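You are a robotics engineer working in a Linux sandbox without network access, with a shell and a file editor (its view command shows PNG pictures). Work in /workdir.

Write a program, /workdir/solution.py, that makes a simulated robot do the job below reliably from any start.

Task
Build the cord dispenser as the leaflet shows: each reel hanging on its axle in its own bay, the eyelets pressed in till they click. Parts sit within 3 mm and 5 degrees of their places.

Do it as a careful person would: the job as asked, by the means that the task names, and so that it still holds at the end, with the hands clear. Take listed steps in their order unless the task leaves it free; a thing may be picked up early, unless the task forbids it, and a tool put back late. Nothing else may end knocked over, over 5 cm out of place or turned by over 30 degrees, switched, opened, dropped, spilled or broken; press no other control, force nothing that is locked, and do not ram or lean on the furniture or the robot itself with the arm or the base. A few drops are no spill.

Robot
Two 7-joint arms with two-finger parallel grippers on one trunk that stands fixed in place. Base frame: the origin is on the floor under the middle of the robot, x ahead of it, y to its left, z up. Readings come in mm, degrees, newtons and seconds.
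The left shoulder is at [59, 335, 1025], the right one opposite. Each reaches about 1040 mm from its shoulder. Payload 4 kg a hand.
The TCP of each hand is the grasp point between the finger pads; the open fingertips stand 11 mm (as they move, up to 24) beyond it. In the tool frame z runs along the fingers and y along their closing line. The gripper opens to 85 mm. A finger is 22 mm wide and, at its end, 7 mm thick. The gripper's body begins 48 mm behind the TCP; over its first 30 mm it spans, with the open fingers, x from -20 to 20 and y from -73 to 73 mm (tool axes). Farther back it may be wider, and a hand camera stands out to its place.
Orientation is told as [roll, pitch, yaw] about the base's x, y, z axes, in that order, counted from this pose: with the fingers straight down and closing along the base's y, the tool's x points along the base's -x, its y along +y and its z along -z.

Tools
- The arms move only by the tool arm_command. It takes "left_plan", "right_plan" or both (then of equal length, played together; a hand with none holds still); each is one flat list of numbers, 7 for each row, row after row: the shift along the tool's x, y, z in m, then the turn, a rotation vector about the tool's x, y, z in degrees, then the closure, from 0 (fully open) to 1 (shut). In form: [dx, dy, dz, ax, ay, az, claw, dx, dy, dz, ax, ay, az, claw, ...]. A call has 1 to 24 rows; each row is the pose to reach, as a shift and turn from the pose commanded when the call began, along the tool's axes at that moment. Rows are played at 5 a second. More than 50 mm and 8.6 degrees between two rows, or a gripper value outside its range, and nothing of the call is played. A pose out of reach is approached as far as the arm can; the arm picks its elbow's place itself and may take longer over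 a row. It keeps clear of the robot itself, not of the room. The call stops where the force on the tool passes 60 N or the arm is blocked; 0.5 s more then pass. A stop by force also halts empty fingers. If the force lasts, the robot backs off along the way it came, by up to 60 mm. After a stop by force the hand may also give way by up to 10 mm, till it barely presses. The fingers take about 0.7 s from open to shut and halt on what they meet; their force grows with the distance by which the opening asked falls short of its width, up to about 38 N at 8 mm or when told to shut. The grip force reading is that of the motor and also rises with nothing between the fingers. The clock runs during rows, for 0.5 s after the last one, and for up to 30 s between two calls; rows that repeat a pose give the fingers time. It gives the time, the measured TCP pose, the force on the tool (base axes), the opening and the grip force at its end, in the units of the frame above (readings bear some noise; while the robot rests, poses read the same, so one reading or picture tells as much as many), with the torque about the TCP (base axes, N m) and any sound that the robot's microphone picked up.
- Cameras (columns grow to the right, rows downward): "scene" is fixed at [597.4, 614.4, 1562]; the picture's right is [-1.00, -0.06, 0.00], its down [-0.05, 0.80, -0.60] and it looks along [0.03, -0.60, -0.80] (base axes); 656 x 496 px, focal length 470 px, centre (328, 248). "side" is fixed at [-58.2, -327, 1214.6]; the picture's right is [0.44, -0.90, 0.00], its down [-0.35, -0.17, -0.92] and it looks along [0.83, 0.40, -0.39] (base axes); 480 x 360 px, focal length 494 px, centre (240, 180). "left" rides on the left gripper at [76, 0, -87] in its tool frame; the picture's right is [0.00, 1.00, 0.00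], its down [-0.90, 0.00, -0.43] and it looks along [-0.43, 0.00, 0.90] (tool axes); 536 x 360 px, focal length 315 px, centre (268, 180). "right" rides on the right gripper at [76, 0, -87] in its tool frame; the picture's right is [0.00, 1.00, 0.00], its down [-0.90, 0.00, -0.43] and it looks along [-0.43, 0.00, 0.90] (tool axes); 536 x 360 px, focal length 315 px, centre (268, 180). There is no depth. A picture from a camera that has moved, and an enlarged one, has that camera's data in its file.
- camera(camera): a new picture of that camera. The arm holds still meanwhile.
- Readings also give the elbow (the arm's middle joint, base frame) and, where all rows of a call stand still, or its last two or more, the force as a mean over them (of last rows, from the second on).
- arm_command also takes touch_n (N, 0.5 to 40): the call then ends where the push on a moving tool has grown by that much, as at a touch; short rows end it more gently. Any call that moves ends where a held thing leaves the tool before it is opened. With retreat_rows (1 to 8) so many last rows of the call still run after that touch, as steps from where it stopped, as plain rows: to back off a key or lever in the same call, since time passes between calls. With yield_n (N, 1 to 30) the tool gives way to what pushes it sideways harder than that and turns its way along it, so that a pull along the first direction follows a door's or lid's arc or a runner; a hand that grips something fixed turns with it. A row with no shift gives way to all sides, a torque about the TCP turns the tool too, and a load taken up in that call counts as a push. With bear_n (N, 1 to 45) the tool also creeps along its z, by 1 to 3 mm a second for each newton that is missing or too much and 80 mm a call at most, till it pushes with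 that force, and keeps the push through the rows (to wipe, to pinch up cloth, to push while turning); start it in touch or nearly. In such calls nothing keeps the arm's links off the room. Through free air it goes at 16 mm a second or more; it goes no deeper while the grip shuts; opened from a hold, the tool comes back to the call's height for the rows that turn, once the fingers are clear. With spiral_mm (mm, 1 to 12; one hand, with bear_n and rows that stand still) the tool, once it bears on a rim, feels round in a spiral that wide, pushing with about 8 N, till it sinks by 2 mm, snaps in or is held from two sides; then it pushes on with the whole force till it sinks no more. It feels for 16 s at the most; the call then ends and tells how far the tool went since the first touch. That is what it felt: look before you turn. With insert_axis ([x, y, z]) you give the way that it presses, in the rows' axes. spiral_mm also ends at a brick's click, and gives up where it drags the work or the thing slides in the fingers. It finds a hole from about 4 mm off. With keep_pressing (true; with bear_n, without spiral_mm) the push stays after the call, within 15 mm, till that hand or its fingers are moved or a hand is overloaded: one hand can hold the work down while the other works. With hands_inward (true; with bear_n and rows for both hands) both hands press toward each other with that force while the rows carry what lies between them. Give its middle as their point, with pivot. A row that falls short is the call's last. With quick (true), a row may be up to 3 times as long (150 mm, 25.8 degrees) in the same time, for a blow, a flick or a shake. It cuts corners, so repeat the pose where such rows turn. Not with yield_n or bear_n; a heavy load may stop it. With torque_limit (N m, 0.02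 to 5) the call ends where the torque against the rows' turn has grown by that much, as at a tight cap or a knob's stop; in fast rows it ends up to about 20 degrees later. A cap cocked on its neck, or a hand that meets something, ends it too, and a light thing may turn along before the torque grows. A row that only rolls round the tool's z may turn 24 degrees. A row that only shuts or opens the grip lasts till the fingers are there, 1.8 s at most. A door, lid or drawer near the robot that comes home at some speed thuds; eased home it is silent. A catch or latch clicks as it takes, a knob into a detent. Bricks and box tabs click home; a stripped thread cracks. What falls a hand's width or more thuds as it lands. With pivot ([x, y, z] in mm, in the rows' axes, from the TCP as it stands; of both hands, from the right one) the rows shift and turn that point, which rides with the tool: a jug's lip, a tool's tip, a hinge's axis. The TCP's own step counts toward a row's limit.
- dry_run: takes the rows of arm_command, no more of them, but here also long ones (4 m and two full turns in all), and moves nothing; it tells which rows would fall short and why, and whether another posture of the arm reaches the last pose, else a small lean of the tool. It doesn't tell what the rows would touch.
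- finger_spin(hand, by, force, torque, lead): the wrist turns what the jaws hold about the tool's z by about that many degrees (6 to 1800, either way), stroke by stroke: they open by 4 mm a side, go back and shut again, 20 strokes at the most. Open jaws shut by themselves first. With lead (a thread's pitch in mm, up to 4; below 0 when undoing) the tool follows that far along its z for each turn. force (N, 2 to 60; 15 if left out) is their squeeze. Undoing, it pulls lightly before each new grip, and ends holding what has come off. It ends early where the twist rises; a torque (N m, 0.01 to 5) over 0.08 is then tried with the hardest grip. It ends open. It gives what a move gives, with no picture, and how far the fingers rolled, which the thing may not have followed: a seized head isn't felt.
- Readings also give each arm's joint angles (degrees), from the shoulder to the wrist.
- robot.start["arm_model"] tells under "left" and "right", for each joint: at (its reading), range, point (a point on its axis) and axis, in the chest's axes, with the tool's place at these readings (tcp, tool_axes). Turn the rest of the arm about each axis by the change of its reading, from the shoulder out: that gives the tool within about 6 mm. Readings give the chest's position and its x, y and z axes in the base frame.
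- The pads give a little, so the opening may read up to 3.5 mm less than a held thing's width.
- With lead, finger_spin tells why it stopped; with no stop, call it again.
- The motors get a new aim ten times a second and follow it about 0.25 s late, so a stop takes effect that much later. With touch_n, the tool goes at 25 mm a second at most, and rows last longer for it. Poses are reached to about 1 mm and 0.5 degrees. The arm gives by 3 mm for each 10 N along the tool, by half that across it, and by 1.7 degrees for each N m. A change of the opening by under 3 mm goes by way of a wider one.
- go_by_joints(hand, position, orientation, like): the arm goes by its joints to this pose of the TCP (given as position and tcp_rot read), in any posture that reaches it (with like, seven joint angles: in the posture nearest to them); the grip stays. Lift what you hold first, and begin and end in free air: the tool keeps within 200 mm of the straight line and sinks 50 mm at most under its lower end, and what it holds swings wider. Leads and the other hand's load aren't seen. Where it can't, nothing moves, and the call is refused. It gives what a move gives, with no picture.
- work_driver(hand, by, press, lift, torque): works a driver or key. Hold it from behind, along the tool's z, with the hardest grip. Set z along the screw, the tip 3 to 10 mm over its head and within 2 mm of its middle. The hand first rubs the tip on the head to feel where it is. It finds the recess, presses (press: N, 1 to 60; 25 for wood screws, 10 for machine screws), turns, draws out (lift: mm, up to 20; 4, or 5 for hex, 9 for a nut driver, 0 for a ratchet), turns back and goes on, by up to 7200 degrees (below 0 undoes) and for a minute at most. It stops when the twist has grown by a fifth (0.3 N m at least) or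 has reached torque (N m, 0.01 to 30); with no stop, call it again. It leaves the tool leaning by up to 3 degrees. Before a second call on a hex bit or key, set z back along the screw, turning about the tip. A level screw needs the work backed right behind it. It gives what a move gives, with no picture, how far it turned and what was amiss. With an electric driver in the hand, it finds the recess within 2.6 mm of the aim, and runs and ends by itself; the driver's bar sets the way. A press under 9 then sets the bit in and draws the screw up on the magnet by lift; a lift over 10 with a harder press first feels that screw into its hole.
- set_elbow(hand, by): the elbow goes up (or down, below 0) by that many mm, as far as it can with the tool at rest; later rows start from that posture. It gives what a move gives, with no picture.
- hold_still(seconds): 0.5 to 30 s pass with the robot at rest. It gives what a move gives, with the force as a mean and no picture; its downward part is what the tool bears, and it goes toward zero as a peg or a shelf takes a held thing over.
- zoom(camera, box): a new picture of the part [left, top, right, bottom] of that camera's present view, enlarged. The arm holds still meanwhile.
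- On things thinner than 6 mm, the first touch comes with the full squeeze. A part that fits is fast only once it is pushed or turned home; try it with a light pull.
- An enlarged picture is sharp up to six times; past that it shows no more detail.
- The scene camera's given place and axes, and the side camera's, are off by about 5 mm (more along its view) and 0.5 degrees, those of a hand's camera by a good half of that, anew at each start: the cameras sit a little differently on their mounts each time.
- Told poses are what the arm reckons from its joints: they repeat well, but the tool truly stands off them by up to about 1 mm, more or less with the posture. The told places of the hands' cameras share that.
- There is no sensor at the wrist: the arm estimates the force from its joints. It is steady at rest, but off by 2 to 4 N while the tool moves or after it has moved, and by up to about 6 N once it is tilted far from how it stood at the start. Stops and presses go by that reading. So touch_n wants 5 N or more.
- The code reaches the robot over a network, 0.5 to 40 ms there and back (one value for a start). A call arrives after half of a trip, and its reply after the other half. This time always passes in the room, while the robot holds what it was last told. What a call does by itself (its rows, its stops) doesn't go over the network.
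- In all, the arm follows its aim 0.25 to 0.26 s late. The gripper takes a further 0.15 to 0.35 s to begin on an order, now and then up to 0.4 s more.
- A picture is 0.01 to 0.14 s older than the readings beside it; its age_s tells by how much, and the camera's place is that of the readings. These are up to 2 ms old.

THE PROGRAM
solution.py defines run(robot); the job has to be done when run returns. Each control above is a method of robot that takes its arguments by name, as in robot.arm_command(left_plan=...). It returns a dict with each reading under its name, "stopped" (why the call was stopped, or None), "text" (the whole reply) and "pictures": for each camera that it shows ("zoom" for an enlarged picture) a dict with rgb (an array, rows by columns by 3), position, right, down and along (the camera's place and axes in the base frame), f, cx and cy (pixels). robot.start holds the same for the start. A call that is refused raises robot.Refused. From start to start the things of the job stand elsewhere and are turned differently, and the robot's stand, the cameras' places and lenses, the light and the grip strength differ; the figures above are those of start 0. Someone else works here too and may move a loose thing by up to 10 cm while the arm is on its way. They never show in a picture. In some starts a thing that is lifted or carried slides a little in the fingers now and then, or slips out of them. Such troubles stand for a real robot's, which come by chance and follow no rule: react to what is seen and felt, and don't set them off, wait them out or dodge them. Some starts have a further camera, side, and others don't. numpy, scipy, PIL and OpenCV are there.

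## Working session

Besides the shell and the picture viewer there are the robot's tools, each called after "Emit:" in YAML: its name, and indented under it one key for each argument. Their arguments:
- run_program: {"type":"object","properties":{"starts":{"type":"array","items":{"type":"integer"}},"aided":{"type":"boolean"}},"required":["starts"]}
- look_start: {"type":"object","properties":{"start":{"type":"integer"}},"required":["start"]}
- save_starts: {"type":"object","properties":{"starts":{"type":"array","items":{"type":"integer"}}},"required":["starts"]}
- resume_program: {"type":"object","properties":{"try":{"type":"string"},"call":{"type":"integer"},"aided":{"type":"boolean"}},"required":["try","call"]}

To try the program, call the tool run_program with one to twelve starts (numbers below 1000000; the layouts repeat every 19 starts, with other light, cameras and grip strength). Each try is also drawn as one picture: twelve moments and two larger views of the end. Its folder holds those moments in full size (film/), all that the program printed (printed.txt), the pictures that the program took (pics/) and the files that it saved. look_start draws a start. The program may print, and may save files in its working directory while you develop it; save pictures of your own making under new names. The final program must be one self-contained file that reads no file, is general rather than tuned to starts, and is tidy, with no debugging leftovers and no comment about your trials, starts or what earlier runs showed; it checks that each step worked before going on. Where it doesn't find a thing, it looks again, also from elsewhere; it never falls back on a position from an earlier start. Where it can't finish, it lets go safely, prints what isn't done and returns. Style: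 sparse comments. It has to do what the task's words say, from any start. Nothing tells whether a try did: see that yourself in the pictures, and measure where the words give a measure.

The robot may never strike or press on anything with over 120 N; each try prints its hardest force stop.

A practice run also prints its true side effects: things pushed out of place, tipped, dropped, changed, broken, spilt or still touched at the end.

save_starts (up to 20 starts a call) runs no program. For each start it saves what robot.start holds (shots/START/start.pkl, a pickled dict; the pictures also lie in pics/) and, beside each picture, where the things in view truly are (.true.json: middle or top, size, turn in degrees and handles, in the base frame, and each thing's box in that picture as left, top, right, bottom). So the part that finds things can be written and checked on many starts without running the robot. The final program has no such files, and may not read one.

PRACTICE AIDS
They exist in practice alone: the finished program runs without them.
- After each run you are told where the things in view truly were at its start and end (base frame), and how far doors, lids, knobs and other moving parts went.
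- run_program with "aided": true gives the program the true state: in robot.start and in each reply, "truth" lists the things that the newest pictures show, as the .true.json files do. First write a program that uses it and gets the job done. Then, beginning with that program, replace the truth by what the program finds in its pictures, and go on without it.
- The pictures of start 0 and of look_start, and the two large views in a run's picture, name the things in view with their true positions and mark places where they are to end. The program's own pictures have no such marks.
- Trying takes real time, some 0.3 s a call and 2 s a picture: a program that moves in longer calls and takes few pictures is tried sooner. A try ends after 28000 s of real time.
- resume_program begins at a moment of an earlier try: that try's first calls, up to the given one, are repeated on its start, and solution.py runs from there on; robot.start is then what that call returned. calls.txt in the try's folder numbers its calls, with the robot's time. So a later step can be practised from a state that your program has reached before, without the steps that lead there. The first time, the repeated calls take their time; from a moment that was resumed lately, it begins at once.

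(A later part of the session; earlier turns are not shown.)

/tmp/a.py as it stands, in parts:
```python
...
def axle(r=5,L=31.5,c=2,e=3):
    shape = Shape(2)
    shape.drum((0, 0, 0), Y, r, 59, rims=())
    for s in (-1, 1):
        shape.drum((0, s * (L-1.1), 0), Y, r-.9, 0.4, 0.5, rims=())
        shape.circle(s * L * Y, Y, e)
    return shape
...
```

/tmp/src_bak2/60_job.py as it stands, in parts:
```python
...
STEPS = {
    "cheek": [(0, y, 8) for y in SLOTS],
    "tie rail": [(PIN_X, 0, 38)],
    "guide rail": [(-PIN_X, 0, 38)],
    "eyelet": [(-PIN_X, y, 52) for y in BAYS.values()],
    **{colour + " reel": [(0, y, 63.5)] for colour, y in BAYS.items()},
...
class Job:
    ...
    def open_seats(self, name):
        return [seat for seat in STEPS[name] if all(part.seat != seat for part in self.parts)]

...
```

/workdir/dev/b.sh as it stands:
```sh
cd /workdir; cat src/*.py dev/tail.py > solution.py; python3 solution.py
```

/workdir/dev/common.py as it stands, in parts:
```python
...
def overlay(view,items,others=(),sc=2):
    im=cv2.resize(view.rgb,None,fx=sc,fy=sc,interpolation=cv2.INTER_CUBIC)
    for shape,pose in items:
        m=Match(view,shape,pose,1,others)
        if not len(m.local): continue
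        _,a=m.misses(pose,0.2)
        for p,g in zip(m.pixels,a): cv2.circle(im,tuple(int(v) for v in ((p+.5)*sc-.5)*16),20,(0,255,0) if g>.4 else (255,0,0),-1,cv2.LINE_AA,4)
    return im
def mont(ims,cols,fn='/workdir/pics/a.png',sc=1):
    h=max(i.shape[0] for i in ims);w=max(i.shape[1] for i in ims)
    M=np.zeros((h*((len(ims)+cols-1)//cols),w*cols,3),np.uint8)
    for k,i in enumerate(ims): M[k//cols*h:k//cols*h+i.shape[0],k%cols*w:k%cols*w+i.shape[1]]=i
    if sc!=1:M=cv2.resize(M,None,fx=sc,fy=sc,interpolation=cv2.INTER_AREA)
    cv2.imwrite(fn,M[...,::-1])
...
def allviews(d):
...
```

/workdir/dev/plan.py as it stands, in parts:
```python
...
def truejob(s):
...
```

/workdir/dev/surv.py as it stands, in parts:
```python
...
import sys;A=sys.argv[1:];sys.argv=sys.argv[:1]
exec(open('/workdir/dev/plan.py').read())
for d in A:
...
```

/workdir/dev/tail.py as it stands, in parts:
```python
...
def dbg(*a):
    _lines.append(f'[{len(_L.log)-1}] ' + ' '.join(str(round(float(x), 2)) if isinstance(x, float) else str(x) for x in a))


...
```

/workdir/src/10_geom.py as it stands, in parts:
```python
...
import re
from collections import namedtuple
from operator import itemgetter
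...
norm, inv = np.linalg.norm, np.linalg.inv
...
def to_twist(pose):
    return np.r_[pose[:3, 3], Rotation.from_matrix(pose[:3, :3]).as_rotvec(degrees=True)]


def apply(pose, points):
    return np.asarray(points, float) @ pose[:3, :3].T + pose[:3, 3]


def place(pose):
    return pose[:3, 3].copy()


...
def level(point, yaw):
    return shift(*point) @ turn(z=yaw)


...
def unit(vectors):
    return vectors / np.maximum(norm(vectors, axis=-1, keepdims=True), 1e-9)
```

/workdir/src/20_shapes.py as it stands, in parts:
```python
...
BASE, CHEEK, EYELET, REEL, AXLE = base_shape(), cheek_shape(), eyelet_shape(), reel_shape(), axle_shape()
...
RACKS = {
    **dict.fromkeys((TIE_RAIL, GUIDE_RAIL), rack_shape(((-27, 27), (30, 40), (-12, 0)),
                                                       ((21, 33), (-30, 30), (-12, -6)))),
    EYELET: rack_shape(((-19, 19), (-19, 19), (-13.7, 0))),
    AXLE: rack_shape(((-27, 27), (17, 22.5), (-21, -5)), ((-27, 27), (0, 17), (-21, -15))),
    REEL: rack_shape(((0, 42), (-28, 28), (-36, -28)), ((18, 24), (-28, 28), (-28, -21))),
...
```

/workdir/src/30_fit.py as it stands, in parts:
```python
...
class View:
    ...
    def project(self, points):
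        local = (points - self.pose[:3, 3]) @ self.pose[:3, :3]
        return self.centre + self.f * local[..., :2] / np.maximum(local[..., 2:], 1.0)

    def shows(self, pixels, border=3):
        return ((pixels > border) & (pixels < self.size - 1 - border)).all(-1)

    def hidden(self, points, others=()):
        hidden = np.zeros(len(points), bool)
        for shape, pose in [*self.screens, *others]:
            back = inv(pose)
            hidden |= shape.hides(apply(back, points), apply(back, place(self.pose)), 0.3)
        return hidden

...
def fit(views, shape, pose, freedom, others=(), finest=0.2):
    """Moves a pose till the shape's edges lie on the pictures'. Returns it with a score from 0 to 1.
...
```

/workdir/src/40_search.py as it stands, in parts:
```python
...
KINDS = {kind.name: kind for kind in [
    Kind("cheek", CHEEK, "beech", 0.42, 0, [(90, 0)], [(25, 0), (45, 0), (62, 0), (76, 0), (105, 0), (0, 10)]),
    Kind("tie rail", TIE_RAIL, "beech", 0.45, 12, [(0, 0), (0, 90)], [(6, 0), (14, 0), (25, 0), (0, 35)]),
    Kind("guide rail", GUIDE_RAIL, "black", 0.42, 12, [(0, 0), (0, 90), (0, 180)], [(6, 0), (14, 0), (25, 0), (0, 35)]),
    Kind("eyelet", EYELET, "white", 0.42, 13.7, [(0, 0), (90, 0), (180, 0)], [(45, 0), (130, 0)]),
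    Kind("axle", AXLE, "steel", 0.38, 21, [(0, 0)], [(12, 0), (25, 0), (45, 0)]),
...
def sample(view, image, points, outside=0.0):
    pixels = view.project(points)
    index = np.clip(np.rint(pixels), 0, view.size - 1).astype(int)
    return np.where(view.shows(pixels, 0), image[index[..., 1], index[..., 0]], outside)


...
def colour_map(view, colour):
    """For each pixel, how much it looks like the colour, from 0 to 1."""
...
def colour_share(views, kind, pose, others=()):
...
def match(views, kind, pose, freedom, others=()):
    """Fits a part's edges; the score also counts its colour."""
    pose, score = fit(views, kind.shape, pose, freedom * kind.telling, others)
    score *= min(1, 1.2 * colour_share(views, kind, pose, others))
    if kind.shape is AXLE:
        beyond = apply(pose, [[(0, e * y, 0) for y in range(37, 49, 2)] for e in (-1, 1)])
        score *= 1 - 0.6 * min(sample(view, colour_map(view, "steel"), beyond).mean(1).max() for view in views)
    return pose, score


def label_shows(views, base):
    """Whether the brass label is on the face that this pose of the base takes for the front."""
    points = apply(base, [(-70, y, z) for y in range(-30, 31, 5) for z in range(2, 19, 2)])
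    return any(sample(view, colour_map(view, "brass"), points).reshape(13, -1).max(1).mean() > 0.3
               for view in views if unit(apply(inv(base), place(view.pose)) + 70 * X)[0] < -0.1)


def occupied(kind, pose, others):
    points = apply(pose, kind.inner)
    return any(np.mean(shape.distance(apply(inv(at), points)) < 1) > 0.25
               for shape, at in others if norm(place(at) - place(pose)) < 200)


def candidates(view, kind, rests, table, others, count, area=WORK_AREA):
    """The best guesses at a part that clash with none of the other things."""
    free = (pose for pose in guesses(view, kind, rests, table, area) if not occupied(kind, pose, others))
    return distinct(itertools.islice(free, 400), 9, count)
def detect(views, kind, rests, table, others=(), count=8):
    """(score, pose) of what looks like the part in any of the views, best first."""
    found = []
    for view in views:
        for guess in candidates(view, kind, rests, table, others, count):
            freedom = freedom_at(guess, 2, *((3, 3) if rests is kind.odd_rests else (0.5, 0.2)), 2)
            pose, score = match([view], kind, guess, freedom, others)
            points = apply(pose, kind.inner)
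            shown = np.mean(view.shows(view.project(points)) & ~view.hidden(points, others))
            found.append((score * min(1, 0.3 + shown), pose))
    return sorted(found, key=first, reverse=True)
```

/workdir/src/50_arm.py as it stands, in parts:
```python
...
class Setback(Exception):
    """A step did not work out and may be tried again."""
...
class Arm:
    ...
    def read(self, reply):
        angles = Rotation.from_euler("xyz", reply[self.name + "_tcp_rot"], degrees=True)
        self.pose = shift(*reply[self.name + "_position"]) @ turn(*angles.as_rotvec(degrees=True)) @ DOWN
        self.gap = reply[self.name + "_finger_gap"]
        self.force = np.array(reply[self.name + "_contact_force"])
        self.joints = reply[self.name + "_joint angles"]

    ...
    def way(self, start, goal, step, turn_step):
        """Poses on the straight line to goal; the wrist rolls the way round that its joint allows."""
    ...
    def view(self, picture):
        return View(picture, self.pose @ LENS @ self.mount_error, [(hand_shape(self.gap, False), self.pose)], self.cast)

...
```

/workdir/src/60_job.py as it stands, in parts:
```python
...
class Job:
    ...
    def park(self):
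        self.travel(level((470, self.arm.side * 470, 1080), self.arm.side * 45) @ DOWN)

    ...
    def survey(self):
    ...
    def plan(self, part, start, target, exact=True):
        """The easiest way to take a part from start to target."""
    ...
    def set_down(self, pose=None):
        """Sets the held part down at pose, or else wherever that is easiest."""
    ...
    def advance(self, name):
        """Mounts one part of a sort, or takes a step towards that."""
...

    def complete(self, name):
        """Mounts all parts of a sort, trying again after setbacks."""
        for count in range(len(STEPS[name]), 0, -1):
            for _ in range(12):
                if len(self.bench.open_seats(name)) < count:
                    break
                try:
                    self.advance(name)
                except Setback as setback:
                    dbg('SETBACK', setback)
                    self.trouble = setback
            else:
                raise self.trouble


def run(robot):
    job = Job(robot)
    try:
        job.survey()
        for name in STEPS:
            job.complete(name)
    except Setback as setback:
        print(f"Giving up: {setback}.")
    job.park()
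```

```bash
cd /workdir && cat dev/plan.py | head -40; grep -n "AXLE\|RACKS" -A3 src/20_shapes.py | head -60; cat > dev/ax.py <<'E'
__name__='x'
import sys;A=sys.argv[1:];sys.argv=sys.argv[:1]
exec(open('/workdir/dev/plan.py').read())
ims=[]
for d in A:
    V=allviews(d);V=[V[i] for i in sorted(V)[:6]];tj=truejob(int(d.split('start')[1])%19).bench
    kind=KINDS['axle'];ax=[p for p in tj.parts if p.name=='axle']
    others=[(BASE,tj.base)]+[(p.shape,p.pose) for p in tj.parts if p.name!='axle']+[r for r in tj.racks if r[0] is not RACKS[AXLE]]
    print(d)
    out=[]
    for vi,v in enumerate(V):
        for s,p in detect([v],kind,kind.rests[:1],740,others,12):
            e=min(norm(place(p)-place(q.pose)) for q in ax)
            out.append((s,vi,e,p))
    out.sort(key=first,reverse=True)
    print(' '.join(f'{s:.2f}/v{vi}/{e:.0f}' for s,vi,e,p in out[:12]))
    for s,vi,e,p in out[:8]:
        v=V[vi];im=overlay(v,[(AXLE,p)],sc=2);c=(v.project(place(p))*2).astype(int)
        im=np.pad(im,((100,100),(100,100),(0,0)))[c[1]+20:c[1]+180,c[0]+20:c[0]+180].copy()
        cv2.putText(im,f'{s:.2f} {e:.0f}',(2,14),0,.5,(255,0,255),1);ims.append(im)
mont(ims,8)
E
python3 dev/ax.py 009_start4 009_start7 009_start8 010_start13
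```

```text
__name__='x'
exec(open('/workdir/dev/c2.py').read())
KN={'base':'base','cheek':'cheek','tie':'tie rail','guide':'guide rail','eyelet':'eyelet','axle':'axle','red':'red reel','yellow':'yellow reel','blue':'blue reel'}
def kname(n): return [v for k,v in KN.items() if k in n][0]
def truejob(s):
    st=load(f'shots/{s}/start.pkl');T={}
    for f in glob.glob(f'shots/{s}/pics/*.true.json'):
        t=json.load(open(f));t=t if isinstance(t,list) else t['things']
        for x in t: T[x['name'],tuple(x['centre'])]=x
    class R: start=st
    job=Job(R)
    for x in T.values():
        n=kname(x['name'])
        if n=='base': job.bench.base=tpose(x)[1]
        else: job.bench.add(KINDS[n],tpose(x)[1])
    return job
def dry(job):
    out=[]
    def pick(part,plan):
        if not plan.arm: raise Setback
        job.arm=plan.arm;job.cur=part
        top=max(plan.arm.posture(raised(p@plan.grasp.pose,job.bench.table+100-p[2,3]+(28 if part.shape is REEL else 5)))[0] for p in (plan.start,plan.end))
        out.append(f"{plan.arm.name[0]}{plan.cost:.0f}/{norm(lean_of(plan.start@plan.grasp.pose)):.0f}"+('!%d'%top if top>728 else ''))
    job.pick=pick;job.search=lambda n:None;job.rearrange=lambda *a:False
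    for n in STEPS:
        out.append('|')
        while job.bench.open_seats(n) and job.bench.loose(n):
            try:
                if 'reel' in n and job.bench.loose('axle'): job.fetch('axle',[job.bench.loose(n)[0].pose]);job.bench.parts.remove(job.cur)
                end=inv(job.bench.base)@job.fetch(n,[job.bench.base@shift(*s) for s in job.bench.open_seats(n)])
                job.bench.set_seat(job.cur,min(STEPS[n],key=lambda s:norm(s-place(end))))
            except Setback: out.append('XXX');job.bench.set_seat(job.bench.loose(n)[0],job.bench.open_seats(n)[0])
    return ' '.join(out)
if len(sys.argv)>1 and sys.argv[1]=='go':
    def dbg(*a): pass
    for s in range(19):
        t0=time.time();job=truejob(s)
        if len(sys.argv)>2: job.bench.base=shift(*map(float,sys.argv[2:4]))@job.bench.base
        print(s,len(job.bench.parts),dry(job),round(time.time()-t0))
219:BASE, CHEEK, EYELET, REEL, AXLE = base_shape(), cheek_shape(), eyelet_shape(), reel_shape(), axle_shape()
220-TIE_RAIL, GUIDE_RAIL = rail_shape(()), rail_shape(BAYS.values())
221:RACKS = {
222-    **dict.fromkeys((TIE_RAIL, GUIDE_RAIL), rack_shape(((-27, 27), (30, 40), (-12, 0)),
223-                                                       ((21, 33), (-30, 30), (-12, -6)))),
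224-    EYELET: rack_shape(((-19, 19), (-19, 19), (-13.7, 0))),
225:    AXLE: rack_shape(((-27, 27), (17, 22.5), (-21, -5)), ((-27, 27), (0, 17), (-21, -15))),
226-    REEL: rack_shape(((0, 42), (-28, 28), (-36, -28)), ((18, 24), (-28, 28), (-28, -21))),
227-}
228-
009_start4
0.74/v3/16 0.57/v0/1 0.53/v0/2 0.49/v1/1 0.48/v1/0 0.46/v3/3 0.42/v0/2 0.32/v3/7 0.26/v5/387 0.25/v1/368 0.24/v2/442 0.24/v5/366
009_start7
0.76/v4/537 0.52/v0/2 0.49/v0/2 0.43/v1/1 0.42/v0/3 0.41/v1/1 0.34/v5/539 0.33/v1/243 0.32/v0/282 0.29/v5/453 0.24/v0/213 0.24/v1/218
009_start8
0.67/v3/3 0.67/v3/9 0.60/v1/1 0.57/v0/3 0.48/v0/2 0.36/v4/425 0.36/v0/3 0.33/v0/19 0.33/v1/1 0.30/v3/401 0.28/v3/23 0.27/v4/490
010_start13
0.53/v0/1 0.44/v4/545 0.41/v0/262 0.39/v0/1 0.37/v0/3 0.37/v1/1 0.33/v5/537 0.29/v1/1 0.26/v5/451 0.25/v2/317 0.20/v5/437 0.20/v3/438
```

View /workdir/pics/a.png

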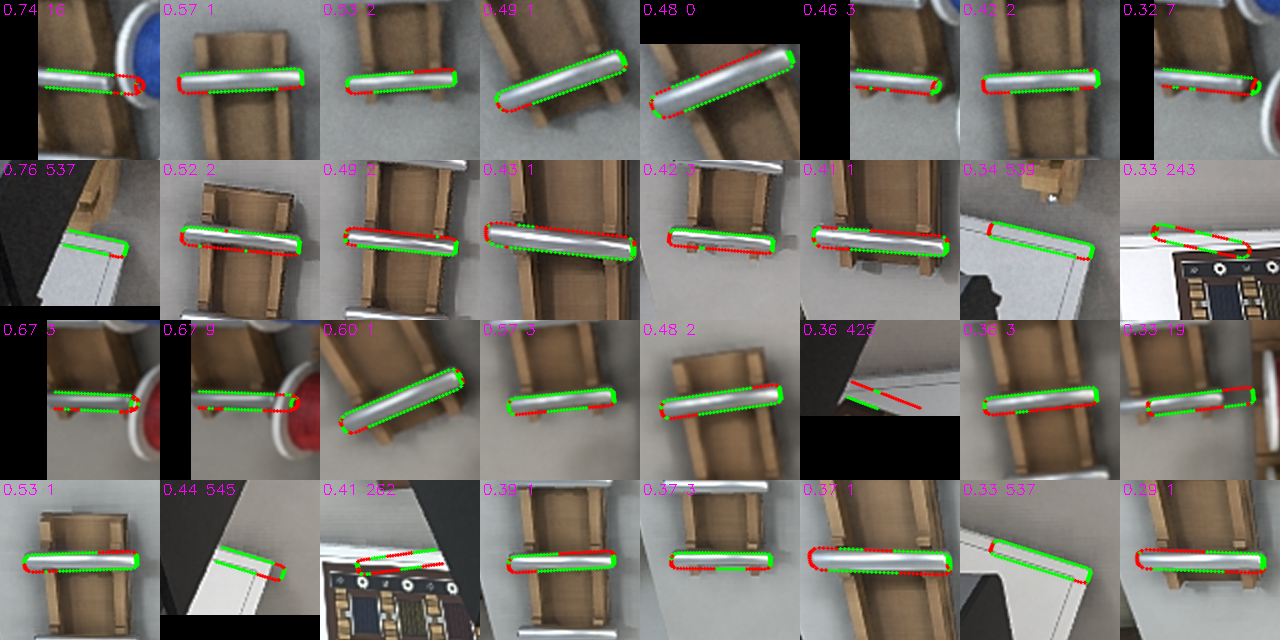

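```bash
cd /workdir && python3 - <<'E'
import re
p='src/40_search.py';s=open(p).read()
old=s[s.index('    if kind.shape is AXLE:\n        beyond'):s.index('def label_shows')]
new='''    if kind.shape is AXLE:
        score *= np.mean([rod_likeness(view, pose) for view in views])
    return pose, score


def rod_likeness(view, pose):
    """Tells an axle from other pale strips: it ends where it should, and is shaded across its width."""
    beyond = apply(pose, [[(0, e * y, 0) for y in range(37, 49, 2)] for e in (-1, 1)])
    across = unit(np.cross(pose[:3, 1], place(view.pose) - place(pose)))
    lines = apply(pose, np.outer(np.arange(-25, 26, 5), Y)) + np.linspace(-3, 3, 7)[:, None, None] * across
    shading = np.ptp(np.median(sample(view, view.image[..., 1], lines), axis=1))
    view.shading = shading  # dbg
    return (1 - 0.5 * sample(view, colour_map(view, "steel"), beyond).mean(1).max()) * np.clip(shading / 25, 0.4, 1.1)


def on_rack(view, pose):
    """Whether there is wood to be seen beside an axle."""
    points = apply(pose, [[(e * x, y, -15) for x in (12, 16, 20) for y in (-8, 0, 8)] for e in (-1, 1)])
    return sample(view, colour_map(view, "wood"), points).mean(1).max() > 0.3


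'''
s=s.replace(old,new)
s=s.replace('''            found.append((score * min(1, 0.3 + shown), pose))
''','''            if kind.shape is AXLE and len(rests) == 1:
                score *= 1.3 if on_rack(view, pose) else 0.5
            found.append((score * min(1, 0.3 + shown) * framed ** 3, pose))
''')
s=s.replace('''            shown = np.mean(view.shows(view.project(points)) & ~view.hidden(points, others))
''','''            shown = 1 - view.hidden(points, others).mean()
            framed = view.shows(view.project(apply(pose, kind.shape.skin))).mean()
''')
s=s.replace('.max(1).mean() > 0.3\n               for view in views if','.max(1).mean() > 0.15\n               for view in views if')
open(p,'w').write(s)
p='dev/ax.py';s=open(p).read()
s=s.replace("out.append((s,vi,e,p))","rod_likeness(v,p);out.append((s,vi,e,p,v.shading))").replace("{e:.0f}' for s,vi,e,p in","{e:.0f}/s{h:.0f}' for s,vi,e,p,h in").replace("for s,vi,e,p in out[:8]","for s,vi,e,p,h in out[:8]")
open(p,'w').write(s)
E
(python3 dev/ax.py 009_start4 009_start7 009_start8 010_start13 > /tmp/a.txt &  python3 dev/ax.py 008_start0 009_start1 009_start3 009_start5; wait; cat /tmp/a.txt)
```

```text
008_start0
0.93/v0/2/s67 0.76/v1/0/s39 0.73/v0/1/s46 0.70/v0/2/s94 0.61/v1/1/s41 0.28/v1/301/s95 0.12/v2/149/s38 0.12/v0/173/s24 0.11/v3/176/s24 0.09/v1/122/s15 0.08/v0/164/s24 0.08/v1/363/s3
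009_start1
0.83/v0/1/s46 0.78/v0/3/s70 0.71/v1/2/s58 0.70/v1/1/s54 0.69/v0/3/s48 0.67/v1/2/s62 0.15/v0/198/s62 0.14/v1/15/s50 0.08/v2/386/s20 0.06/v5/466/s3 0.05/v5/439/s9 0.04/v1/335/s12
009_start3
0.72/v0/1/s49 0.70/v0/1/s76 0.66/v1/1/s40 0.65/v1/1/s49 0.65/v0/1/s54 0.57/v0/8/s73 0.16/v1/1/s52 0.10/v1/270/s14 0.09/v2/256/s87 0.08/v5/457/s38 0.08/v5/461/s31 0.08/v5/444/s65
009_start5
0.72/v0/1/s46 0.72/v1/1/s51 0.71/v0/1/s60 0.66/v0/1/s55 0.36/v0/12/s54 0.23/v1/505/s22 0.21/v1/488/s102 0.20/v0/16/s37 0.19/v3/377/s35 0.19/v0/15/s59 0.19/v4/561/s41 0.18/v3/353/s30
009_start4
0.82/v0/1/s63 0.77/v0/2/s46 0.72/v1/1/s58 0.64/v0/2/s57 0.45/v1/0/s60 0.38/v5/397/s33 0.34/v0/13/s59 0.33/v5/387/s21 0.28/v0/27/s51 0.28/v0/13/s61 0.26/v5/401/s19 0.25/v0/28/s38
009_start7
0.74/v0/2/s90 0.70/v0/2/s77 0.63/v0/3/s46 0.61/v1/1/s73 0.60/v1/1/s53 0.57/v4/537/s15 0.16/v1/243/s24 0.11/v3/258/s9 0.10/v4/397/s7 0.10/v5/539/s13 0.08/v3/240/s8 0.08/v1/218/s13
009_start8
0.86/v1/1/s45 0.84/v0/3/s55 0.70/v0/2/s54 0.55/v0/3/s67 0.52/v0/19/s37 0.52/v1/1/s63 0.33/v1/21/s28 0.31/v0/22/s47 0.29/v1/25/s32 0.26/v3/9/s48 0.25/v0/27/s44 0.19/v3/3/s49
010_start13
0.76/v0/1/s46 0.57/v0/1/s41 0.57/v0/3/s52 0.53/v1/1/s43 0.45/v1/1/s41 0.16/v0/262/s20 0.14/v2/317/s77 0.11/v4/545/s13 0.11/v0/237/s24 0.10/v5/537/s13 0.05/v5/451/s3 0.05/v1/239/s14
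```

```bash
cd /workdir && python3 - <<'E'
p='src/40_search.py';s=open(p).read()
s=s.replace("np.clip(shading / 25, 0.4, 1.1)","np.clip(shading / 32, 0.4, 1.1)")
s=s.replace("score *= 1.3 if on_rack(view, pose) else 0.5","score *= 1.3 * shown if on_rack(view, pose) else 0.5")
open(p,'w').write(s)
p='src/60_job.py';s=open(p).read()
old=s[s.index('    def complete(self'):]
new='''    def complete(self, name):
        """Mounts all parts of a sort, trying again after setbacks."""
        tries, trouble = Counter(), Setback(f"the {name} cannot be taken to its place")
        while seats := self.bench.open_seats(name):
            tries[len(seats)] += 1
            if tries[len(seats)] > 14:
                raise trouble
            try:
                self.advance(name)
            except Setback as setback:
                dbg('SETBACK', setback)
                trouble = setback

    def withdraw(self):
        """Sets down what is still held and takes the hand out of the way."""
        for _ in range(3):
            with contextlib.suppress(Setback):
                if self.held:
                    self.set_down()
                return self.park()
        return print("The hand could not be taken clear.")


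def run(robot):
    job = Job(robot)
    try:
        job.survey()
        for name in STEPS:
            job.complete(name)
    except Setback as setback:
        print(f"Giving up: {setback}. Not mounted:",
              ", ".join(name for name in STEPS for _ in job.bench.open_seats(name)))
    job.withdraw()
'''
s=s.replace(old,new)
open(p,'w').write(s)
E
head -20 src/10_geom.py; sed -i 's/^from collections import namedtuple/from collections import Counter, namedtuple/' src/10_geom.py; python3 --version; sh dev/b.sh; cat dev/sum.py
```

```text
"""Builds the cord dispenser: cheeks, tie rail, guide rail, eyelets, then the red, yellow and blue reel.

Lengths are in mm and angles in degrees. A pose is a 4 x 4 matrix in the robot's base frame.
"""
import contextlib
import functools
import itertools
import re
from collections import namedtuple
from operator import itemgetter

import cv2
import numpy as np
from scipy import ndimage
from scipy.spatial import ConvexHull, KDTree
from scipy.spatial.transform import Rotation

X, Y, Z = np.eye(3)
norm, inv = np.linalg.norm, np.linalg.inv
first, second = itemgetter(0), itemgetter(1)
Python 3.13.15
import sys,re,glob
for d in sys.argv[1:]:
    print('==',d);cur=''
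    for l in open(d+'/dbg.txt'):
        l=re.sub(r'\s+',' ',l.rstrip())
        if ' plan ' in l: cur=' '.join(l.split()[2:4])
        m=re.search(r'(held|see \D*|result) (\S+) \[(.*?)\]',l)
        if m:
            lim=1.9 if m.group(1) in('held','result') else 4
            if max(abs(float(x)) for x in m.group(3).split())>lim or float(m.group(2))<.45: print(cur,'|',l[:90])
        elif 'TEXT' in l:
            if 'snap' not in l: print(cur,'|',l[:95])
        elif 'SETBACK' in l or 'Error' in l: print(cur,'|',l[:110])
```

Emit:
run_program:
  starts: [0,4]
  aided: true

```text
start 0: the program ran to its end; ended at 601 s after 411 calls; force stops 0; side effects: none; picture: runs/012_start0/film.png
truly, at the start (base frame, mm): dispenser base middle [717.0, 20.0, 750.0], turned -87.0 degrees; side cheek middle [617.0, 215.0, 775.0], turned -102.0 degrees; side cheek middle [611.0, 274.0, 775.0], turned -87.0 degrees; side cheek middle [861.0, 216.0, 775.0], turned -83.0 degrees; side cheek middle [864.0, 268.0, 775.0], turned -96.0 degrees; steel axle middle [623.0, -275.0, 761.0], turned -176.0 degrees; red reel middle [638.0, -178.0, 776.0], turned -177.0 degrees; steel axle middle [678.0, -271.0, 761.0], turned -176.0 degrees; yellow reel middle [722.0, -173.0, 776.0], turned -177.0 degrees; steel axle middle [733.0, -267.0, 761.0], turned -176.0 degrees; blue reel middle [553.0, -183.0, 776.0], turned -177.0 degrees; guide rail middle [528.0, 57.0, 759.0], turned -94.0 degrees; tie rail middle [582.0, 53.0, 757.0], turned -94.0 degrees; cord eyelet middle [649.0, 411.0, 755.0], turned -115.0 degrees; cord eyelet middle [695.0, 391.0, 755.0], turned -115.0 degrees; cord eyelet middle [740.0, 370.0, 755.0], turned -115.0 degrees
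truly, at the end (base frame, mm): dispenser base middle [717.0, 20.0, 750.0], turned -87.0 degrees; side cheek middle [715.0, 55.0, 783.0], turned -87.0 degrees; side cheek middle [719.0, -15.0, 783.0], turned -87.0 degrees; side cheek middle [722.0, -85.0, 783.0], turned -87.0 degrees; side cheek middle [712.0, 125.0, 783.0], turned -87.0 degrees; steel axle middle [716.0, 20.0, 804.0], turned -177.0 degrees; red reel middle [714.0, 90.0, 803.0], turned -177.0 degrees; steel axle middle [714.0, 89.0, 804.0], turned -177.0 degrees; yellow reel middle [716.0, 19.0, 803.0], turned -176.0 degrees; steel axle middle [721.0, -50.0, 804.0], turned -177.0 degrees; blue reel middle [721.0, -50.0, 803.0], turned -177.0 degrees; guide rail middle [672.0, 17.0, 785.0], turned -87.0 degrees; tie rail middle [762.0, 23.0, 783.0], turned -87.0 degrees; cord eyelet middle [675.0, -53.0, 793.0], turned -135.0 degrees; cord eyelet middle [672.0, 17.0, 793.0], turned -146.0 degrees; cord eyelet middle [668.0, 87.0, 793.0], turned -144.0 degrees

start 4: the program ran to its end; ended at 1281 s after 695 calls; force stops 0; side effects: none; picture: runs/012_start4/film.png
truly, at the start (base frame, mm): dispenser base middle [732.0, 47.0, 750.0], turned -89.0 degrees; side cheek middle [577.0, 190.0, 775.0], turned -103.0 degrees; side cheek middle [583.0, 270.0, 775.0], turned -82.0 degrees; side cheek middle [732.0, 229.0, 775.0], turned -96.0 degrees; side cheek middle [741.0, 278.0, 775.0], turned -94.0 degrees; steel axle middle [585.0, -255.0, 761.0], turned 178.0 degrees; red reel middle [701.0, -169.0, 776.0], turned 177.0 degrees; steel axle middle [640.0, -257.0, 761.0], turned 178.0 degrees; yellow reel middle [786.0, -173.0, 776.0], turned 177.0 degrees; steel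 axle middle [695.0, -259.0, 761.0], turned 178.0 degrees; blue reel middle [616.0, -165.0, 776.0], turned 177.0 degrees; guide rail middle [558.0, 24.0, 759.0], turned -100.0 degrees; tie rail middle [611.0, 15.0, 757.0], turned -100.0 degrees; cord eyelet middle [586.0, 358.0, 755.0], turned -73.0 degrees; cord eyelet middle [633.0, 372.0, 755.0], turned -73.0 degrees; cord eyelet middle [681.0, 387.0, 755.0], turned -73.0 degrees
truly, at the end (base frame, mm): dispenser base middle [732.0, 47.0, 750.0], turned -89.0 degrees; side cheek middle [732.0, 12.0, 783.0], turned -89.0 degrees; side cheek middle [731.0, 82.0, 783.0], turned -89.0 degrees; side cheek middle [732.0, -57.0, 783.0], turned -89.0 degrees; side cheek middle [730.0, 152.0, 783.0], turned -89.0 degrees; steel axle middle [732.0, 47.0, 804.0], turned -180.0 degrees; red reel middle [730.0, 117.0, 803.0], turned 1.0 degrees; steel axle middle [732.0, -22.0, 804.0], turned -180.0 degrees; yellow reel middle [732.0, 48.0, 803.0], turned 179.0 degrees; steel axle middle [730.0, 118.0, 804.0], turned -179.0 degrees; blue reel middle [732.0, -23.0, 803.0], turned -179.0 degrees; guide rail middle [686.0, 47.0, 785.0], turned -89.0 degrees; tie rail middle [777.0, 48.0, 783.0], turned -89.0 degrees; cord eyelet middle [685.0, 117.0, 793.0], turned -75.0 degrees; cord eyelet middle [687.0, -23.0, 793.0], turned -91.0 degrees; cord eyelet middle [686.0, 47.0, 793.0], turned -99.0 degrees
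```

```bash
cd /workdir && cp -r src /tmp/src_bak3; python3 dev/sum.py runs/012_start0 runs/012_start4; tail -qn1 runs/012_*/dbg.txt; grep -h "candidate\|examine\|rearrange" runs/012_start4/dbg.txt | tr -s ' '
```

```text
== runs/012_start0
cheek left | [39] result 0.68 [-1.42 0.34 -0.05 -0. 1.94 0.01]
cheek left | [78] TEXT ["stopped in row 11 (left hand): the force on the tool changed by as much as was aske
cheek left | [99] TEXT ["stopped in row 10 (left hand): the force on the tool changed by as much as was aske
cheek left | [105] TEXT ["stopped in row 9 (left hand): the force on the tool changed by as much as was aske
cheek left | [116] result 0.65 [-2.23 -0.23 0.27 -0.01 1.56 -0.04]
tie rail | [138] result 0.63 [-0.07 0.02 2.55 -1.08 -2.97 -0.53]
tie rail | [142] result 0.7 [ 0.36 -0.11 0.46 0.33 -3.24 -0.24]
axle right | [242] SETBACK the axle was not between the fingers
== runs/012_start4
cheek left | [78] TEXT ["stopped in row 10 (left hand): the force on the tool changed by as much as was aske
cheek left | [83] TEXT ["stopped in row 10 (left hand): the force on the tool changed by as much as was aske
cheek left | [105] held 0.68 [ -0.45 0.09 -15.57 0.07 0.9 -0.02] gap 18.0
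tie rail | [137] result 0.7 [ 0.12 -1.68 2.75 -0.72 -3.87 -0.23]
axle right | [292] TEXT ['stopped in row 14 (right hand): the held thing left the tool; the commanded pose i
axle right | [292] SETBACK something has slipped out of the right hand
axle right | [292] SETBACK the axle has slipped out of the fingers
yellow reel | [428] SETBACK no axle is to be found
yellow reel | [483] SETBACK no axle is to be found
yellow reel | [520] SETBACK no axle is to be found
yellow reel | [575] SETBACK no axle is to be found
yellow reel | [602] SETBACK no axle is to be found
yellow reel | [630] SETBACK no axle is to be found
axle right | [646] see axle 0.33 [ 1.67 -0.37 -0. 0. -0. -0.47] [ 754.82 -248.15 744.92] 0.86
[411] real 1077.68 cpu 116.62
[695] real 2224.25 cpu 464.83
[296] candidate 0.38 [ 753.34 -230.77 761.22 0. 0.05 174.74]
[305] examine axle 0.22 [ 754.3 -248.23 741.89 0. -0. -4.51]
[313] candidate 0.33 [961.43 61.8 761.19 0.03 -0. -2.49]
[322] examine axle 0.08 [915.99 68.4 744.75 1.57 16.94 168.61]
[385] candidate 0.5 [ 750.8 -233.41 761.21 0.01 -0. -3.58]
[394] examine axle 0.25 [ 754.57 -247.96 741.87 0. 0. 175.72]
[402] candidate 0.28 [957. 51.6 765.3 35.93 33.73 79.23]
[411] examine axle 0.17 [909.69 70.75 771.68 -0.81 -14.26 172.96]
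[413] candidate 0.33 [859.49 -8.48 764.28 35.98 28.39 71.21]
[422] examine axle 0.14 [859.23 23.87 760.4 44.54 -2.31 -5.63]
[431] candidate 0.51 [ 750.66 -233.25 761.22 -0. -0.01 176.34]
[440] examine axle 0.25 [ 756.13 -233.45 745.64 0.22 6.31 175.94]
[440] candidate 0.26 [ 826.39 -442.71 761.32 0.03 0.01 34.48]
[449] examine axle 0.03 [ 777.38 -426.76 767.42 27.75 58.18 118.12]
[459] candidate 0.41 [868.37 57.67 766.15 36.12 32.9 80.97]
[468] examine axle 0.19 [859.71 37.39 761.67 46.75 0.25 0.59]
[468] candidate 0.41 [860.09 -9.13 765.59 37.24 29.13 71.39]
[477] examine axle 0.18 [853.11 -15.05 757.62 43.61 -1.36 -3.39]
[486] candidate 0.6 [ 751.9 -232.26 761.39 0. 0.04 177.1 ]
[495] examine axle 0.28 [ 755.18 -247.93 744.92 0. -0. -3.94]
[505] candidate 0.34 [864.89 24.84 766.66 36.27 33.86 79.47]
[514] examine axle 0.17 [856.06 0.07 756.52 42.08 -2.31 -6. ]
[523] candidate 0.52 [ 751.57 -232.14 761.3 0. 0.01 176.01]
[532] examine axle 0.24 [ 755.06 -248.05 744.92 0. -0. -4.06]
[542] candidate 0.34 [865.1 24.79 767. 36.48 34.03 79.46]
[551] examine axle 0.18 [854.46 -9.43 761.94 56.06 -2.29 -4.3 ]
[556] candidate 0.37 [970.11 67.45 763.44 40.08 17.4 45.42]
[566] examine axle 0.11 [919.33 72.18 763.79 15.23 63.56 141.06]
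[566] candidate 0.32 [984.05 34.6 757.83 24.05 10.57 46.39]
[575] examine axle 0.04 [975.77 -8.33 769.16 32.1 26.27 75.42]
[578] candidate 0.51 [ 751.68 -232.13 761.45 -0.02 -0. -3.84]
[587] examine axle 0.3 [ 755.08 -248.01 744.92 -0. -0. 176.05]
[605] candidate 0.45 [ 752.64 -231.36 761.14 -0.02 -0. -4.67]
[614] examine axle 0.32 [ 753.77 -247.55 744.92 -0. -0. 177.25]
[633] candidate 0.46 [ 758.24 -233.41 744.87 0. 0.05 177.9 ]
[642] examine axle 0.4 [ 753.17 -247.67 744.92 0. 0. 176.12]
```

```bash
cd /workdir && sed -n '/^\[6[0-9]\]/,/^\[11[0-9]\]/p;/^\[23[0-9]\]/,/^\[25[0-9]\]/p' runs/012_start0/dbg.txt | tr -s ' ' | cut -c1-150; cat > dev/t1.py <<'E'
exec(open('/workdir/dev/common.py').read())
V=allviews('012_start4');kind=KINDS['axle'];ims=[]
for e in (305,495):
    vs=[V[i] for i in sorted(V) if e-8<=i<=e and V[i].f>400]
    p=level((755,-248,745),176)
    p,s=fit(vs,AXLE,p,np.array([1,1,1,1,0,1]))
    print(to_twist(p),s,colour_share(vs,kind,p),[(round(rod_likeness(v,p),2),round(v.shading)) for v in vs],[t['centre'] for t in vs[0].truth if 'axle' in t['name']])
    ims+=[overlay(v,[(AXLE,p)],sc=1) for v in vs]
mont(ims,3,sc=.75)
E
python3 dev/t1.py
```

```text
[61] base 0.68 [716.74 19.78 739.72 0.02 0.21 3.11]
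[61] result 0.53 [-0.89 -0.37 0.22 -0.02 0.13 -0.11]
[61] plan cheek left 0.61 (array([616.21, 215.11, 740. ]), array([-2.07, -9.78, 0. ]), array([520.35, 47.6 , 140.94]), array([670.74, 67.58, 132.91]))
[66] see cheek 0.61 [ 0.59 0.17 -0.02 -0.01 -0.03 0.24] [616.82 215.16 739.98] 0.88
[68] gap 18.1 [-1.2 -0.3 1.2] [-0.11 -0.02 0.2 0.05 -0.03 0.18]
[72] held 0.63 [-0.03 -0.05 0.1 0.02 0.54 -0.2 ] gap 18.1
[72] base 0.63 [716.04 19.3 738.94 0.15 0.09 3.25]
[72] off 1.93 [ 0.95 0.92 87.03 0.16 0.63 -0.09]
[74] held 0.65 [-0.2 0.05 -0.11 -0.03 0.25 0.1 ] gap 18.1
[74] base 0.61 [716.8 19.38 739.59 0.15 -0.06 3.1 ]
[74] off 0.72 [-0.61 0.21 26.3 -0.35 0.52 0.17]
[76] held 0.66 [-0.04 -0.03 -0.04 0. 0.06 -0.04] gap 18.1
[76] base 0.56 [716.5 19.38 739.94 0.14 0.01 3.14]
[76] off 0.43 [-0.35 0.18 17.03 0.15 0.01 0.08]
[78] TEXT ["stopped in row 11 (left hand): the force on the tool changed by as much as was asked; the commanded pose now lies on the row's line, as fa
[78] down (0, 0) [ 0.45 -0.07 7.55 0.25 -0.39 -0.09] [ 0.1 -0.5 0.8]
[79] push [712. 53.8 812.3] [-0.1 0.2 -0.4]
[83] base 0.63 [716.64 19.57 739.45 0.23 0.08 3.15]
[83] result 0.66 [-0.78 0.3 0.52 -0.22 1.01 -0.02]
[83] plan cheek left 2.82 (array([863.83, 268.1 , 740. ]), array([ -2.4 , -24.88, 0. ]), array([674.32, 48.39, 160.55]), array([565.31, 47.62, 107.09]
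[87] see cheek 0.58 [-0.44 -0.36 -0.02 -0.01 0.01 -0.09] [863.36 267.79 739.98] 0.9
[89] gap 18.1 [ 0.3 -0.6 0.2] [-0.65 0.19 -0.03 -0.25 -0.09 0.08]
[93] held 0.71 [-0.21 0.13 -0.19 0.07 0.4 0.06] gap 18.1
[93] base 0.56 [715.94 19.85 740.32 -0. 0.2 2.81]
[93] off 0.72 [-0.5 -0.33 86.15 0.06 0.41 0.35]
[95] held 0.69 [-0.34 0.07 0.05 0.05 0.25 0.08] gap 18.1
[95] base 0.59 [716.55 19.84 739.82 -0.08 0.17 3.05]
[95] off 1.46 [-1.23 0.64 27.17 0.19 0.29 -0.22]
[97] held 0.7 [-0.04 0.06 0. 0.06 0.01 0.03] gap 18.1
[97] base 0.56 [716.61 19.57 739.98 -0.11 0.14 3.15]
[97] off 0.54 [-0.23 -0.08 17.47 0.28 0.33 -0.29]
[99] TEXT ["stopped in row 10 (left hand): the force on the tool changed by as much as was asked; the commanded pose now lies on the row's line, as fa
[99] down (0, 0) [-0.08 -0.08 8.22 -0.08 -0.17 0.14] [-0.9 1.1 -0.5]
[101] held 0.69 [ 0.03 0.04 0.02 0.02 -0.01 0.06] gap 18.1
[105] TEXT ["stopped in row 9 (left hand): the force on the tool changed by as much as was asked; the commanded pose now lies on the row's line, as fa
[105] down (2, 0) [ 0.96 0.1 10.44 0.03 -0.19 0.24] [-2.5 0.6 1.3]
[107] held 0.69 [ 0.04 0.02 0. -0. -0.04 0.04] gap 18.1
[111] down (-2, 0) [-0.77 0.3 0.71 -0.24 0.08 -0.15] [2.7 0.8 2.3]
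[230] TEXT ['heard: snap']
[230] push [668. 86.5 817.2] [0.7 0.6 3.8]
[233] plan axle right 3.98 (array([ 734.55, -266.67, 761. ]), array([-0., -0., 0.]), array([681.46, 74.23, 75.79]), array([597.31, 63.3 , 55.95]))
[238] see axle 0.66 [-1.81 0.34 -0.01 0.02 0. 0.81] [ 732.71 -266.44 760.99] 0.88
[240] gap 18.1 [1.3 1.9 4.8] [-0.52 -0.49 2.14 0.1 -0.28 0.21]
[242] SETBACK the axle was not between the fingers
[246] candidate 0.59 [ 733.75 -265.56 760.41 0.07 -0. 4.8 ]
[256] examine axle 0.51 [ 733.8 -266.74 761. -0. 0. -175.15]
[ 753.42 -247.61  744.67    0.02    0.66  176.01] 0.4057713862402118 0.984176767973329 [(np.float64(0.72), 51), (np.float64(0.75), 70), (np.float64(0.77), 81)] [[585.0, -255.0, 761.0], [753.0, -247.0, 745.0], [730.0, 118.0, 804.0]]
[ 755.17 -247.94  746.08   -0.04   -1.09  176.04] 0.3644085487661966 0.9968797128779409 [(np.float64(0.8), 98), (np.float64(0.75), 80), (np.float64(0.77), 85)] [[732.0, 47.0, 804.0], [753.0, -247.0, 745.0], [730.0, 118.0, 804.0]]
```

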